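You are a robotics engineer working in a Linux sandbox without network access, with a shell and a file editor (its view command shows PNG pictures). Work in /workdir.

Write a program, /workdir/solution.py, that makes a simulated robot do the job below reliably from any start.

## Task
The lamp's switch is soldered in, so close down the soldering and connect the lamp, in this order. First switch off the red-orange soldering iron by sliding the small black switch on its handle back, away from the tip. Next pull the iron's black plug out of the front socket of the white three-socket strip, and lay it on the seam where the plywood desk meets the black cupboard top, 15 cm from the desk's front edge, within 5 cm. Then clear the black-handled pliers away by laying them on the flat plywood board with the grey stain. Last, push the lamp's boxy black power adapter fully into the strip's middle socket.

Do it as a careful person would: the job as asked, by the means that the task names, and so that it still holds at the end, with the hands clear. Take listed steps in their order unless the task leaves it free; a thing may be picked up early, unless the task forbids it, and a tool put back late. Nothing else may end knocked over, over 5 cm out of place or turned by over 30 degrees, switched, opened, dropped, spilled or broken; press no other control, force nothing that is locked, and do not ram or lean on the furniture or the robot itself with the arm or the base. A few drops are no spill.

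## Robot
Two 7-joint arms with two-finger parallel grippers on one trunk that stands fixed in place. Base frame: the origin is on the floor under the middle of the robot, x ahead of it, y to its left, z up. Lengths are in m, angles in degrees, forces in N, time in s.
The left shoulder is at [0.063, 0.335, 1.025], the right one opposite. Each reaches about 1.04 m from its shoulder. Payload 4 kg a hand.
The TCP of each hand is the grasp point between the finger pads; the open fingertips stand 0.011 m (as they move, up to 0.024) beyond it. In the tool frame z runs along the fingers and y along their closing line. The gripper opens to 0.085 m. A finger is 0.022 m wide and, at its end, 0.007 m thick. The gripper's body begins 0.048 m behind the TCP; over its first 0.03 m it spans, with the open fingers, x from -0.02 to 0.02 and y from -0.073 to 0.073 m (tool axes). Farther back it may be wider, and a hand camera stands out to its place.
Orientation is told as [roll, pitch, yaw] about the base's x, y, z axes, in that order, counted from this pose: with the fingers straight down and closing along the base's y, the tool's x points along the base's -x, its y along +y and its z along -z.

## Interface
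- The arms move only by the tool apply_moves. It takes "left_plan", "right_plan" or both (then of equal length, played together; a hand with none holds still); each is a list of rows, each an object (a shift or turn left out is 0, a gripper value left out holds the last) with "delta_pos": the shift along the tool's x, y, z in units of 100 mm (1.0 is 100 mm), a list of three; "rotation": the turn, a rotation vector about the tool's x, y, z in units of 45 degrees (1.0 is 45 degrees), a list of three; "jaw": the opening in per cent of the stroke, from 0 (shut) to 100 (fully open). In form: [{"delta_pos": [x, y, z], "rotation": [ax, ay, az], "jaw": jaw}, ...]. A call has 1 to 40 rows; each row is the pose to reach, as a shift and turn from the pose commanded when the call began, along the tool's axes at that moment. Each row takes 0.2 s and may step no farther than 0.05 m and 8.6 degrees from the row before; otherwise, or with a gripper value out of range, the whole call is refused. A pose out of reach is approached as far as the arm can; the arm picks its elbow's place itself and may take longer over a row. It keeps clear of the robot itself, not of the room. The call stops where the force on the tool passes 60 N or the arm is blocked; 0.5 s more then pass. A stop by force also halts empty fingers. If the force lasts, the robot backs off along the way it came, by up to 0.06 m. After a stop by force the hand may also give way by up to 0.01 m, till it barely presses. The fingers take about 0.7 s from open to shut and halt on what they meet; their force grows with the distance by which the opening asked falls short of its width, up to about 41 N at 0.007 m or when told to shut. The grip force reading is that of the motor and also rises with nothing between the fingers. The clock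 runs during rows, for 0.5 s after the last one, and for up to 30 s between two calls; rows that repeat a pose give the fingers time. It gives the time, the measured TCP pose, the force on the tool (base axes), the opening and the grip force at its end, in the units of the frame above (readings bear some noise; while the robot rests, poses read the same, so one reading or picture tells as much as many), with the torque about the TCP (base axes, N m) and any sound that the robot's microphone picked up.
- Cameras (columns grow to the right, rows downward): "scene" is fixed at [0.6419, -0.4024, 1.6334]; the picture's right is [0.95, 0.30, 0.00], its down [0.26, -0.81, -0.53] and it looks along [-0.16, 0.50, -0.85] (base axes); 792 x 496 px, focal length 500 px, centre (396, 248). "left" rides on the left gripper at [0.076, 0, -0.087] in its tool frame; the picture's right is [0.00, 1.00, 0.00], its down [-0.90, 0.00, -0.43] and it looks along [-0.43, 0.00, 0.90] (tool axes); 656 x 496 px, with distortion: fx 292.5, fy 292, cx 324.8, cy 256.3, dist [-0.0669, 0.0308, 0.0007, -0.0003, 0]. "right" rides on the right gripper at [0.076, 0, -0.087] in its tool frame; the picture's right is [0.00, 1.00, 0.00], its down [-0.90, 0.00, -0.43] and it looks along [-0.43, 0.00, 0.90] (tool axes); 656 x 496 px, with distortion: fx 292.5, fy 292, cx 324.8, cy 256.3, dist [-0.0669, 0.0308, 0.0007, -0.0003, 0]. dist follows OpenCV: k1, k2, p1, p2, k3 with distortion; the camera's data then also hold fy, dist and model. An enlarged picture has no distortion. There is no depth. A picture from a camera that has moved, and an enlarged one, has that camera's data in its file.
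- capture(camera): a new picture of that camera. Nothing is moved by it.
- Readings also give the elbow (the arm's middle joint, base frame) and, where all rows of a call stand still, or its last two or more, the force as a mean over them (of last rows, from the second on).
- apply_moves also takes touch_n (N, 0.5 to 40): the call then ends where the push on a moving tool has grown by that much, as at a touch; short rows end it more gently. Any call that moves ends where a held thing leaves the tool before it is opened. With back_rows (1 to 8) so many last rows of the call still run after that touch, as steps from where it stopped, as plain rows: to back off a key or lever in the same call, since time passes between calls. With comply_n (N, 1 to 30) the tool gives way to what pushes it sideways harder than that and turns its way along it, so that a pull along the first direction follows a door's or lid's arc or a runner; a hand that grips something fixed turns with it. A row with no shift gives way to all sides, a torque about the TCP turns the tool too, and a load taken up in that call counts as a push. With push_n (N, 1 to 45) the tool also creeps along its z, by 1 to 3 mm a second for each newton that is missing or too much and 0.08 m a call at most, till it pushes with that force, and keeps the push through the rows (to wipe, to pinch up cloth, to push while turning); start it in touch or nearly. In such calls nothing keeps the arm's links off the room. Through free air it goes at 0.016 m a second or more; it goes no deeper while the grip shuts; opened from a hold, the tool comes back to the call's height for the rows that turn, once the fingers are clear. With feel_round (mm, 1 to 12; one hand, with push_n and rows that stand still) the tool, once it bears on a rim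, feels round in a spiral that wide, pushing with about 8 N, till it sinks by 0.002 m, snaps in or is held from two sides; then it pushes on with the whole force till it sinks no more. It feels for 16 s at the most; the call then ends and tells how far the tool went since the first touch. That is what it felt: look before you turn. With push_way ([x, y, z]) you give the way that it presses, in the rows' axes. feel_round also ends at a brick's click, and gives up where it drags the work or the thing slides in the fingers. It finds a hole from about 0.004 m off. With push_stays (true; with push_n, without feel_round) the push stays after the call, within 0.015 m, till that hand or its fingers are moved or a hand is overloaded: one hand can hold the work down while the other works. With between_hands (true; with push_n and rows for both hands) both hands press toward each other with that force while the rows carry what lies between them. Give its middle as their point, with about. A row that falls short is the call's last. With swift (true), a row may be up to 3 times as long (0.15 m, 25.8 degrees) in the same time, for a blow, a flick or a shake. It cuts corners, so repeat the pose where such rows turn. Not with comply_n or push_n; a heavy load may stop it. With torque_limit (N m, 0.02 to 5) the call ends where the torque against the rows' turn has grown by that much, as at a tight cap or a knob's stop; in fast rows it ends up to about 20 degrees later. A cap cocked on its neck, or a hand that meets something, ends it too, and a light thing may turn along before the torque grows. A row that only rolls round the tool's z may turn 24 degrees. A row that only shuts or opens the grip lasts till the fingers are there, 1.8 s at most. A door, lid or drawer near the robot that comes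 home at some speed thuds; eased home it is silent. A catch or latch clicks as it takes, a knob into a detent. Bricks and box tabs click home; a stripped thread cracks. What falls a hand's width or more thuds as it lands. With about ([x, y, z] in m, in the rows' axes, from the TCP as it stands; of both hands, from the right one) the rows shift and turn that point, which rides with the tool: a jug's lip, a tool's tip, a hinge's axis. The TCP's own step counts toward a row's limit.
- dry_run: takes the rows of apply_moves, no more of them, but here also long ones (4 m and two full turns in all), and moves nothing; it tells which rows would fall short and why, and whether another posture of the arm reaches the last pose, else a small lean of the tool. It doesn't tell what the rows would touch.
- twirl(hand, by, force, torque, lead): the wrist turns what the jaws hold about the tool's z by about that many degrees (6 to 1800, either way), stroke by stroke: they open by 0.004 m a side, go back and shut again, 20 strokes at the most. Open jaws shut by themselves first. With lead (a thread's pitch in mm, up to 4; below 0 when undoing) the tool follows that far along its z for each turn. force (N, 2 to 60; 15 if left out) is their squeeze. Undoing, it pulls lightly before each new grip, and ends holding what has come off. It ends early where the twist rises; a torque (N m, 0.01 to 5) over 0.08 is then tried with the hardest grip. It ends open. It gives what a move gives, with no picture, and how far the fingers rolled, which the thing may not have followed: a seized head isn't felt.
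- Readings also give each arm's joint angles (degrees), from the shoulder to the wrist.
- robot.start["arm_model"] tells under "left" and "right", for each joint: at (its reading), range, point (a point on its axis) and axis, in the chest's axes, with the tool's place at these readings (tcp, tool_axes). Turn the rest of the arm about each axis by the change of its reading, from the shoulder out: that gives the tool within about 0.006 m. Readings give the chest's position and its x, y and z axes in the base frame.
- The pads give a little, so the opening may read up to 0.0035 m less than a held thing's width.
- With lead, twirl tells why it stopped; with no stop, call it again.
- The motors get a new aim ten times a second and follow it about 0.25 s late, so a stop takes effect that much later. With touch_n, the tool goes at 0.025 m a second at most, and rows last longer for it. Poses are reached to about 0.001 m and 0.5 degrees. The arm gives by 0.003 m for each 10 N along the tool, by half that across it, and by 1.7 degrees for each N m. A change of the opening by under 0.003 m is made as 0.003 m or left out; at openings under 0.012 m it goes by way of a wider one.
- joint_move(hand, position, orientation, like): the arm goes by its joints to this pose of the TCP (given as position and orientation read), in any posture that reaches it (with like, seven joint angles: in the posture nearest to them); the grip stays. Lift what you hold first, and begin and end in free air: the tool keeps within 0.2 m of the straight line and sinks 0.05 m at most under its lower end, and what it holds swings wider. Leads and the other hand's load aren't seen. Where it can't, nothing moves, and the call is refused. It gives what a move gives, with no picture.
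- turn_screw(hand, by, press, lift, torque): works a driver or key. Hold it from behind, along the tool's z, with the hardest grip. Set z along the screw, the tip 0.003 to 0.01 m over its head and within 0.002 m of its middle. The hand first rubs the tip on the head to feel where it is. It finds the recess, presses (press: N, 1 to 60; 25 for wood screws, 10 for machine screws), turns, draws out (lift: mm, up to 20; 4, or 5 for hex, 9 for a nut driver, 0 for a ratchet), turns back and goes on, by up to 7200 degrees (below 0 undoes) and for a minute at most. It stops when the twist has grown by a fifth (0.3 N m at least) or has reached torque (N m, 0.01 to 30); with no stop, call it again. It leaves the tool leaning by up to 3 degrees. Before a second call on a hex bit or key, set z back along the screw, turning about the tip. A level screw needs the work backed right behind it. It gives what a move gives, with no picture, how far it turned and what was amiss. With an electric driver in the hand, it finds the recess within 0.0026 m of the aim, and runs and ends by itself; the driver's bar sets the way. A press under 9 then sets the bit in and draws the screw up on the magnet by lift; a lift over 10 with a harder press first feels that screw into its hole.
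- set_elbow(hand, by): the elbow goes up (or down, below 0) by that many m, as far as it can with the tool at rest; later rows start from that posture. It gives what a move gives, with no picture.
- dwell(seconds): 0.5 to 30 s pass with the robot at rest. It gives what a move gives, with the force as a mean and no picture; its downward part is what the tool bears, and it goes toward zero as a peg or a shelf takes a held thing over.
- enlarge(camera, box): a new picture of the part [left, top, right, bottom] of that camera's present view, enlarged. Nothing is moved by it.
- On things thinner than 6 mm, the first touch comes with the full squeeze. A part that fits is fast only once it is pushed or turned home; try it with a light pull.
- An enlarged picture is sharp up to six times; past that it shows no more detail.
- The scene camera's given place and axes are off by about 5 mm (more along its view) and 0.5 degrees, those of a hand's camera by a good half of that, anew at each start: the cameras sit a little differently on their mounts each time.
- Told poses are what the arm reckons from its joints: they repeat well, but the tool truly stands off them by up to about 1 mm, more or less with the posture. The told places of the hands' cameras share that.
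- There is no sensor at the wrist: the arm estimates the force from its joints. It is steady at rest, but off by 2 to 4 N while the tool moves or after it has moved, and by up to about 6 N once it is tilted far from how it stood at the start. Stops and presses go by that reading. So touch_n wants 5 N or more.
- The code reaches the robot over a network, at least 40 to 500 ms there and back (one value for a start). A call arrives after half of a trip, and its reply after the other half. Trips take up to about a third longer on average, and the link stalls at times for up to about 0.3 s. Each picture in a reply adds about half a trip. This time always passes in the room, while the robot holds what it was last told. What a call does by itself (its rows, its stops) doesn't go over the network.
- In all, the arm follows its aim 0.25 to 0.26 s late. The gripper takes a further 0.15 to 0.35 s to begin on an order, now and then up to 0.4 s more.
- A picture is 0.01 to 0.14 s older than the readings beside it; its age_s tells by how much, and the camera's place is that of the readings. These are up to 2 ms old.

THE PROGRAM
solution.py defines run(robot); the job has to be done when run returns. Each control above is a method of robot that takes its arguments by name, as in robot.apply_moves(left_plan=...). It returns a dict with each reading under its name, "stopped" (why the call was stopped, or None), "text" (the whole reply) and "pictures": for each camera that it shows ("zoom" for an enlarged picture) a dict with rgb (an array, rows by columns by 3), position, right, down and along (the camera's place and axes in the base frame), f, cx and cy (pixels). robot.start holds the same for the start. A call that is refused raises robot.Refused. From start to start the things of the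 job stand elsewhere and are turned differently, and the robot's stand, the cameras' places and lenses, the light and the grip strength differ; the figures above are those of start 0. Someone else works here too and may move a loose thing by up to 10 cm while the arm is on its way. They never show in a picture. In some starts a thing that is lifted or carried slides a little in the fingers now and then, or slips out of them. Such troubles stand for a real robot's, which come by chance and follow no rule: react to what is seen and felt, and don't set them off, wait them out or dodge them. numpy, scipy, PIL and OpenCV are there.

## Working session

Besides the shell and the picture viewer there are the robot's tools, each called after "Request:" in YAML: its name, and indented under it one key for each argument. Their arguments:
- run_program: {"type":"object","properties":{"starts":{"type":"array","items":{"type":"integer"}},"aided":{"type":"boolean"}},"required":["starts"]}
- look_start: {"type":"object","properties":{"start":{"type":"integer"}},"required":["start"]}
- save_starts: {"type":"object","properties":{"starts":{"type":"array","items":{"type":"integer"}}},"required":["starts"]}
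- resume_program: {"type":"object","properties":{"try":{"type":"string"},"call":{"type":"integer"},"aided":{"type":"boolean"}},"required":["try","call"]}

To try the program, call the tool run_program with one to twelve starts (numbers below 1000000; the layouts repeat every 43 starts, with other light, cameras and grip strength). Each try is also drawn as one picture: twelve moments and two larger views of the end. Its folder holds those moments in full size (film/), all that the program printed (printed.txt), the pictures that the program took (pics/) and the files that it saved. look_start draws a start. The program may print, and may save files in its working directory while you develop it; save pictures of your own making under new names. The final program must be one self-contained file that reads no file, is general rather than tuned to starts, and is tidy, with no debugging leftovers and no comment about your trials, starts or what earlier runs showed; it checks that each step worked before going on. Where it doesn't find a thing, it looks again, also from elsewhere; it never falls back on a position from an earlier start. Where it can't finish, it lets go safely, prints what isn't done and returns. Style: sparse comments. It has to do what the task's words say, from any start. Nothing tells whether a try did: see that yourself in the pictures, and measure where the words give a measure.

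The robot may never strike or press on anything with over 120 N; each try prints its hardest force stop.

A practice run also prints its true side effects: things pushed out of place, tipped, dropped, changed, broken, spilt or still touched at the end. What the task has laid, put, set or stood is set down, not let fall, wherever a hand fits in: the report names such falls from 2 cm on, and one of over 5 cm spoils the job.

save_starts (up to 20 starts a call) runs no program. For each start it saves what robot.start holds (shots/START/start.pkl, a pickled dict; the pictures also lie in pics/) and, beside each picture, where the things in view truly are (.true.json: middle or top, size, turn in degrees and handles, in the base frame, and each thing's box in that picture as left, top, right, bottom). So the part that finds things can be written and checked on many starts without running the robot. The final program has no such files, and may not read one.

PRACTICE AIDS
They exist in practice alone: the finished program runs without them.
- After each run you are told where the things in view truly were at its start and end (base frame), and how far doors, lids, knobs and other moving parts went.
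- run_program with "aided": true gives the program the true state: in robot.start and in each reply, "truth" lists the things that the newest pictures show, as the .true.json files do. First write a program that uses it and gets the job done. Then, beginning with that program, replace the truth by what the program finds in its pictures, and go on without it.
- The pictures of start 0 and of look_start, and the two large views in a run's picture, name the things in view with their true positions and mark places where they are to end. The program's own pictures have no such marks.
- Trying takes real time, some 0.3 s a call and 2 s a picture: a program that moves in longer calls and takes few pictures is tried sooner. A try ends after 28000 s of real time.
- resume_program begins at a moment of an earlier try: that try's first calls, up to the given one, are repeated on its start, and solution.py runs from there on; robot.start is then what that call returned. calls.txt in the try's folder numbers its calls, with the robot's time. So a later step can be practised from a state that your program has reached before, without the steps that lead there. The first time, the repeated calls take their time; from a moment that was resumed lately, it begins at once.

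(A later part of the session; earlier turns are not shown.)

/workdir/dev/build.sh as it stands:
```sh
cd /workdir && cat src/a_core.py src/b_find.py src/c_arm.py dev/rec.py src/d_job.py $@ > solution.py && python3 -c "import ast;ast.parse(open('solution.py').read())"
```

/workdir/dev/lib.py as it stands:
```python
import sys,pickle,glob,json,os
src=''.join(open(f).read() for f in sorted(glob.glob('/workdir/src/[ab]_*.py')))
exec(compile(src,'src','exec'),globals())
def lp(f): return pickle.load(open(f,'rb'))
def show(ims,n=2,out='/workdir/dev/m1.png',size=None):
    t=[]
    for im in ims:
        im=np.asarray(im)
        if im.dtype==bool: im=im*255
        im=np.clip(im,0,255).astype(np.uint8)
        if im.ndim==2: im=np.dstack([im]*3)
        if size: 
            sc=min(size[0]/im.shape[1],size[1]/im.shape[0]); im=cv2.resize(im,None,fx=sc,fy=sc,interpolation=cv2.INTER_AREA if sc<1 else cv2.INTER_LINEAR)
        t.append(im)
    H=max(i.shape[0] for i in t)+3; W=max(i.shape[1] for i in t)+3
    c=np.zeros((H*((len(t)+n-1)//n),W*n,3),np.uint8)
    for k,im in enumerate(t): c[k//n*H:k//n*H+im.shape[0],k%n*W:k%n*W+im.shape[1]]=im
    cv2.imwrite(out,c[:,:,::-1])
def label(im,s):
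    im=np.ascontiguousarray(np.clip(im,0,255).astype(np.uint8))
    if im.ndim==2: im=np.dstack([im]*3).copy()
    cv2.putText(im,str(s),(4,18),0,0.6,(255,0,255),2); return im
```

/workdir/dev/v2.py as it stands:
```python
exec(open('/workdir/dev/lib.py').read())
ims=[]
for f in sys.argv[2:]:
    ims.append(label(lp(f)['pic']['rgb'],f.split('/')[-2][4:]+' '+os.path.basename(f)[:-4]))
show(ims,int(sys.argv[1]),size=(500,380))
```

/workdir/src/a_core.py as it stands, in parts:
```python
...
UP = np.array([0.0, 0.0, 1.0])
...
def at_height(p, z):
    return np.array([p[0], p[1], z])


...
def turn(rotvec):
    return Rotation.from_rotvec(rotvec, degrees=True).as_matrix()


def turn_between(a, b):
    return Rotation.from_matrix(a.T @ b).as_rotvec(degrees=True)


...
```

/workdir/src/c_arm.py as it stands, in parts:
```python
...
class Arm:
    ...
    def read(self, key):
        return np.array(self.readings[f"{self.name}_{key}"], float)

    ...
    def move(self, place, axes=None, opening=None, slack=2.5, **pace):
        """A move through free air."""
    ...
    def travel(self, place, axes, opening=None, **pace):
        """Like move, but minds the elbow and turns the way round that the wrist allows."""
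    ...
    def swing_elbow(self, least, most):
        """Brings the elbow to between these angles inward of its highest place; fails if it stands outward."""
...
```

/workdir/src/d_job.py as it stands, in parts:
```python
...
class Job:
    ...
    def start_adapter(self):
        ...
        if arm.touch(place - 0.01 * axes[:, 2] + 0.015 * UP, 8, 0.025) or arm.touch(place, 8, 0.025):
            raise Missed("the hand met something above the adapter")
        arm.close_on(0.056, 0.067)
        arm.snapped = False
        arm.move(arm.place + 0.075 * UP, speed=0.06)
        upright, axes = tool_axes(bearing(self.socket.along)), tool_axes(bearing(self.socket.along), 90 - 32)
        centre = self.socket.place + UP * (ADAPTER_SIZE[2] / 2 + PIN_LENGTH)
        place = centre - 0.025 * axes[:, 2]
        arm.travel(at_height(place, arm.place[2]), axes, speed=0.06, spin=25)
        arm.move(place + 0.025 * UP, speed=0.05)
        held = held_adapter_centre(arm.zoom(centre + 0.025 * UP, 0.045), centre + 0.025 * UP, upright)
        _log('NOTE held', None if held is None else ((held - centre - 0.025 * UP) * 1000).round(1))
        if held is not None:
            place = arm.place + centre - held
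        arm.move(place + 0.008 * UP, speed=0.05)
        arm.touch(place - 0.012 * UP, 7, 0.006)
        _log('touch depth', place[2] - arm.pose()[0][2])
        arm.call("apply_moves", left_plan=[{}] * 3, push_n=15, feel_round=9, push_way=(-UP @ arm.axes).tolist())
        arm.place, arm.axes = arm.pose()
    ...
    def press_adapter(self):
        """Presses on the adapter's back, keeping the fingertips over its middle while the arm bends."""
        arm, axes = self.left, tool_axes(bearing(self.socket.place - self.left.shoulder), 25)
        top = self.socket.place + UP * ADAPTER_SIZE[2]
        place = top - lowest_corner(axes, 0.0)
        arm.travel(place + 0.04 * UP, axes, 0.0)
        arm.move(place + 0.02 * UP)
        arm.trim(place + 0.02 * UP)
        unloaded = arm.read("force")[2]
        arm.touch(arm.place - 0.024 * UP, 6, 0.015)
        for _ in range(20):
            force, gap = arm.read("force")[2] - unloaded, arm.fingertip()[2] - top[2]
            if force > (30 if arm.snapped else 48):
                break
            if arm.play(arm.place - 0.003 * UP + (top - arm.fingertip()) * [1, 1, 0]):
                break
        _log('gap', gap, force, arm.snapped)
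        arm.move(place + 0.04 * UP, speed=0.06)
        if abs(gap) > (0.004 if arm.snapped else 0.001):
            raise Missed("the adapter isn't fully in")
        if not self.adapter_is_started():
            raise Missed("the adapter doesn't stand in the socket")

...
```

View /workdir/dev/m1.png

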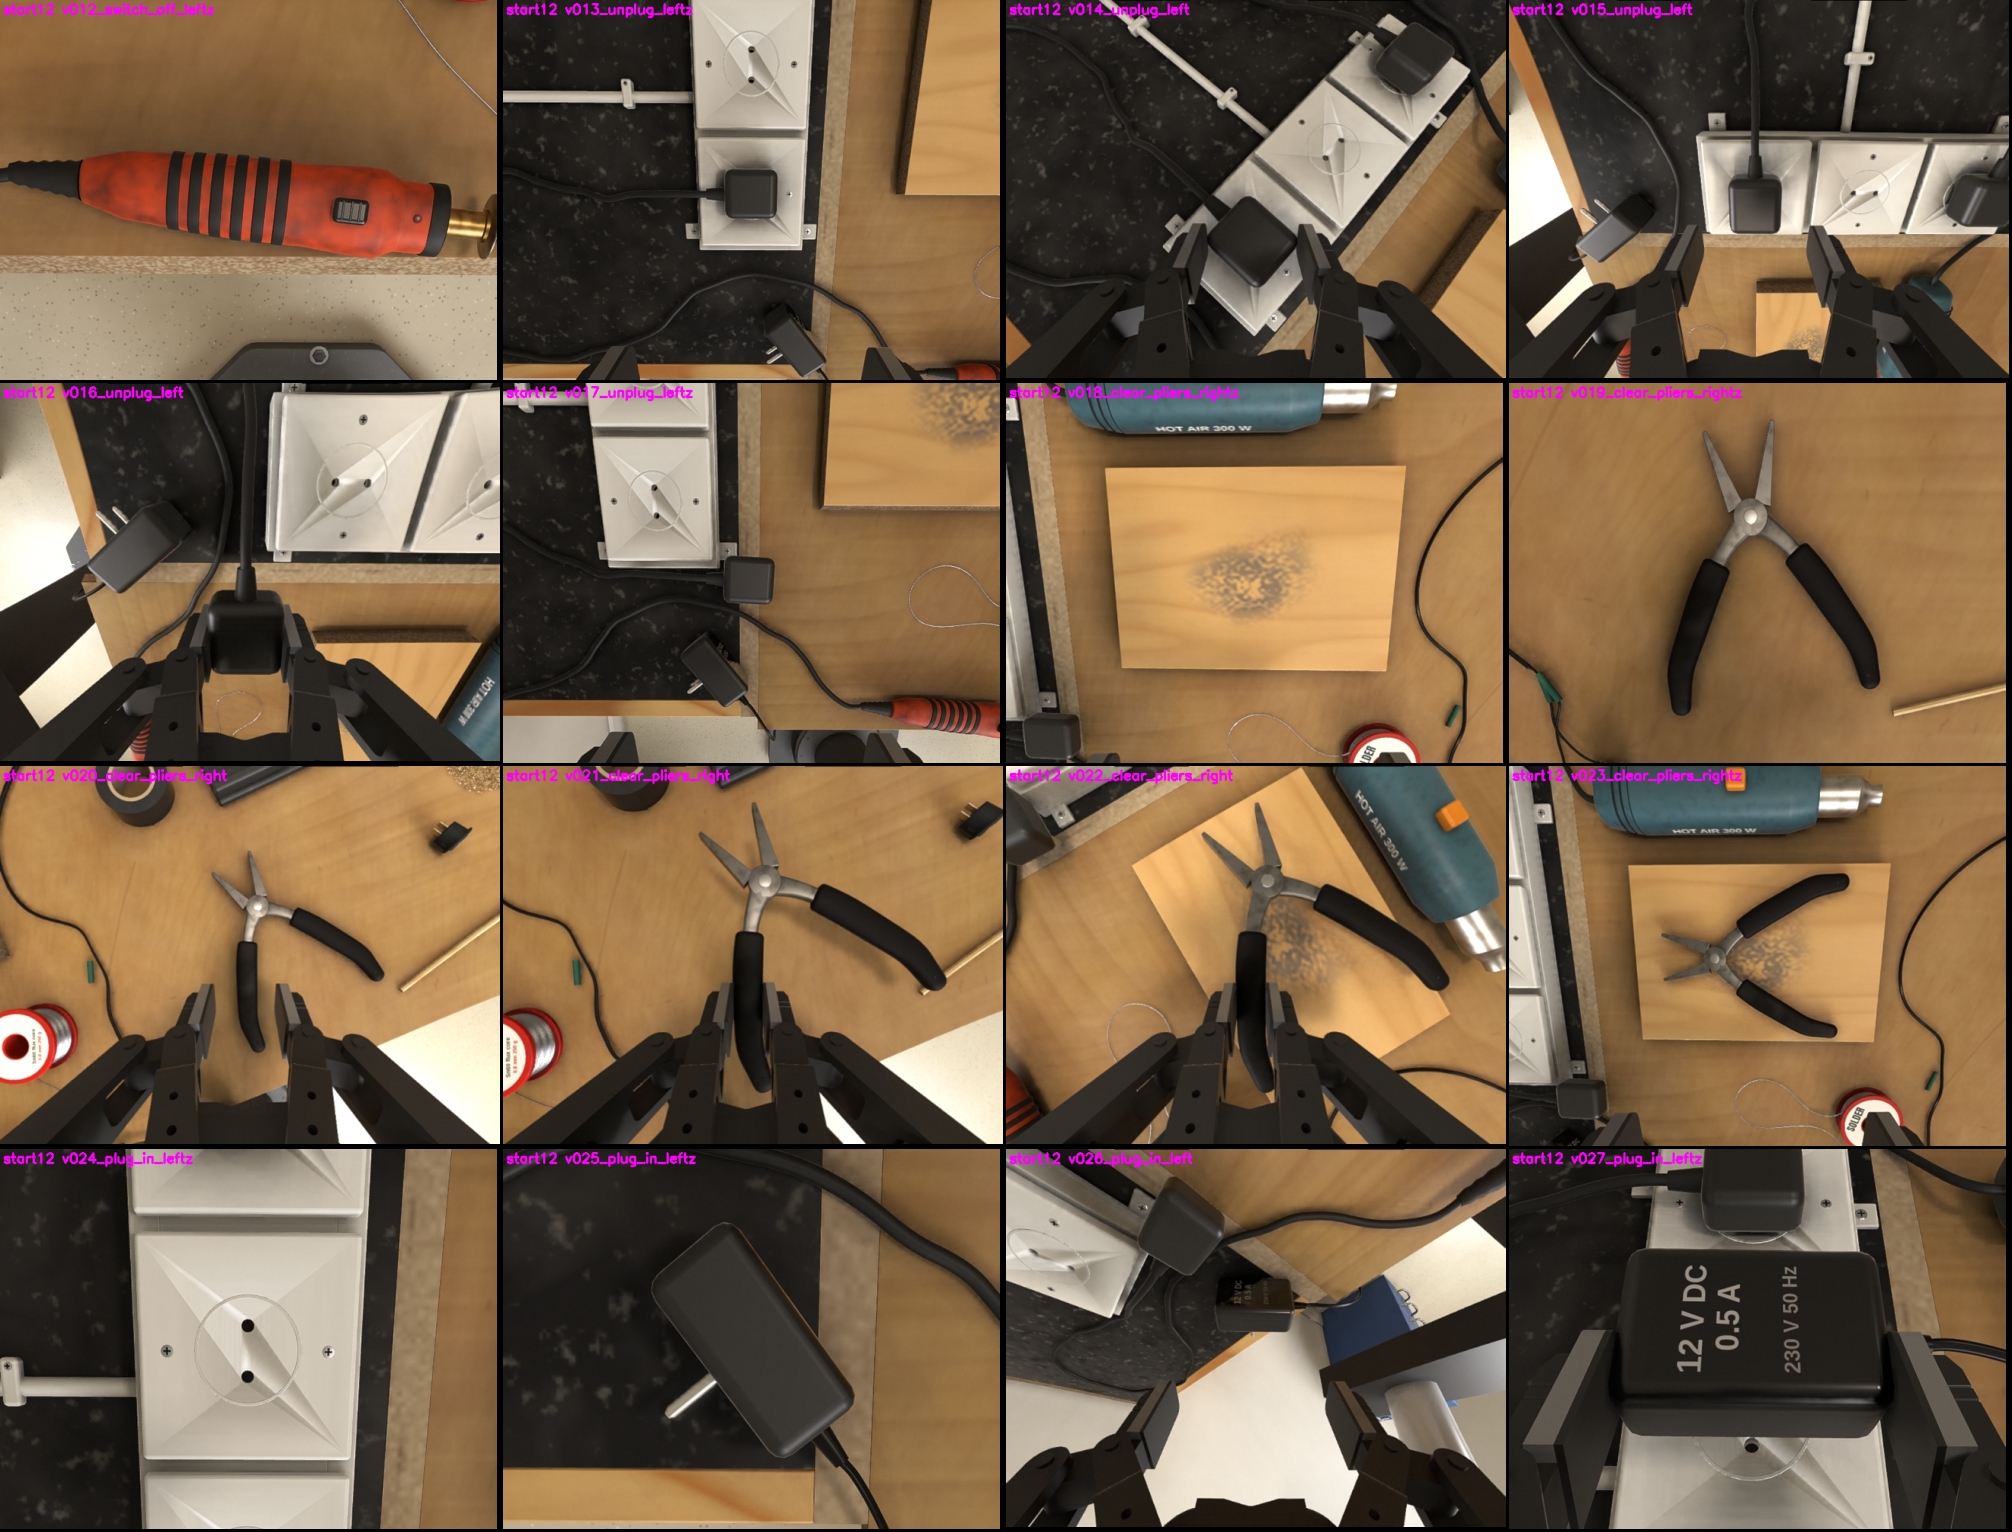

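```bash
cd /workdir && grep -h "^gap" runs/02[23]*/log.txt; grep -A4 "heard: snap" runs/023_start13/log.txt | cut -c1-230; ls runs/019_start12 | head -50 | tr '\n' ' '; grep -n PIC runs/019_start12/log.txt | grep unplug | cut -c1-110
```

```text
gap -0.0016417015055655293 32.9 True
gap -0.0005540141190457648 28.2 True
gap 0.0003215856591123334 33.9 True
gap -8.221525403917518e-05 31.5 True
    apply_moves left [0.7929, 0.3103, 0.8362] [-0.3, 27.0, 178.2] F [1.3, -2.5, 23.5] w 0.0 j [18, 55, 35, 72, -47, 37, 31] el [0.39, 0.23, 1.26] heard: snap
    apply_moves left [0.7934, 0.3103, 0.8358] [-0.3, 27.2, 178.2] F [1.9, -2.7, 26.0] w 0.0 j [18, 55, 34, 73, -47, 37, 32] el [0.39, 0.23, 1.26] 
    apply_moves left [0.794, 0.3105, 0.8354] [-0.3, 27.6, 178.3] F [4.5, -3.5, 27.9] w 0.0 j [18, 55, 34, 73, -48, 36, 32] el [0.39, 0.23, 1.26] 
    apply_moves left [0.7939, 0.3105, 0.8356] [-0.3, 28.0, 178.2] F [-2.2, -1.9, 0.4] w 0.0 j [18, 55, 33, 74, -47, 35, 32] el [0.39, 0.23, 1.27] stops so far: 1 ~ stopped in row 2 (left hand): the arm was blocked; the commanded p
gap -0.0005540141190457648 28.2 True
calls.txt film film.png log.txt pics printed.txt solution.py v000_survey_right.pkl v001_survey_right.pkl v002_survey_left.pkl v003_survey_left.pkl v004_measure_socket_leftz.pkl v005_measure_socket_leftz.pkl v006_measure_socket_leftz.pkl v007_measure_socket_leftz.pkl v008_measure_socket_leftz.pkl v009_switch_off_leftz.pkl v010_switch_off_rightz.pkl v011_switch_off_leftz.pkl v012_switch_off_rightz.pkl v013_switch_off_rightz.pkl v014_switch_off_leftz.pkl v015_unplug_leftz.pkl v016_unplug_leftz.pkl v017_unplug_leftz.pkl v018_unplug_leftz.pkl v019_unplug_left.pkl v020_unplug_leftz.pkl v021_unplug_leftz.pkl v022_unplug_leftz.pkl v023_unplug_leftz.pkl v024_unplug_leftz.pkl v025_unplug_leftz.pkl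 v026_unplug_leftz.pkl 85:    PIC v015_unplug_leftz [('on plug', [0.605, 0.36, 0.783], 180.0, 0), (' pliers', [0.523, -0.199, 0.756],
104:    PIC v016_unplug_leftz [('on plug', [0.527, 0.314, 0.772], 166.0, 48), (' pliers', [0.523, -0.199, 0.75
106:    PIC v017_unplug_leftz [('on plug', [0.527, 0.314, 0.772], 166.0, 48), (' pliers', [0.523, -0.199, 0.75
108:    PIC v018_unplug_leftz [('on plug', [0.527, 0.314, 0.772], 166.0, 48), (' pliers', [0.523, -0.199, 0.75
121:    PIC v019_unplug_left [('on plug', [0.542, 0.281, 0.818], -156.0, 82), (' pliers', [0.523, -0.199, 0.75
127:    PIC v020_unplug_leftz [('on plug', [0.536, 0.295, 0.77], 147.0, 53), (' pliers', [0.523, -0.199, 0.756
129:    PIC v021_unplug_leftz [('on plug', [0.536, 0.295, 0.77], 147.0, 53), (' pliers', [0.523, -0.199, 0.756
131:    PIC v022_unplug_leftz [('on plug', [0.536, 0.295, 0.77], 147.0, 53), (' pliers', [0.523, -0.199, 0.756
141:    PIC v023_unplug_leftz [('on plug', [0.536, 0.295, 0.77], 147.0, 53), (' pliers', [0.523, -0.199, 0.756
155:    PIC v024_unplug_leftz [('on plug', [0.551, 0.293, 0.77], -163.0, 57), (' pliers', [0.523, -0.199, 0.75
157:    PIC v025_unplug_leftz [('on plug', [0.551, 0.293, 0.77], -163.0, 57), (' pliers', [0.523, -0.199, 0.75
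159:    PIC v026_unplug_leftz [('on plug', [0.551, 0.293, 0.77], -163.0, 57), (' pliers', [0.523, -0.199, 0.75
```

```bash
cd /workdir && python3 - <<'EOF'
import re
p='src/d_job.py'; s=open(p).read()
s=s.replace("""        arm.travel(at_height(place, arm.place[2]), axes, speed=0.06, spin=25)
        arm.move(place + 0.025 * UP, speed=0.05)
""","""        for share in (1 / 3, 1 / 2, 1):
            arm.swing_elbow(48, 62)  # else the wrist flips and the elbow goes out toward the wall
            arm.move(arm.place + share * (place - arm.place) * [1, 1, 0],
                     arm.axes @ turn(share * turn_between(arm.axes, axes)), speed=0.06, spin=25)
        arm.move(place + 0.025 * UP, speed=0.05)
""")
s=s.replace("""            if force > (30 if arm.snapped else 48):
""","""            if force > 48 or arm.snapped and (force > 30 or gap < 0 and force > 24):
""")
open(p,'w').write(s)
EOF
sh dev/build.sh; python3 dev/v2.py 3 runs/019_start12/v0{16,19,20,21,24,26}*.pkl
```

```text
(no output)
```

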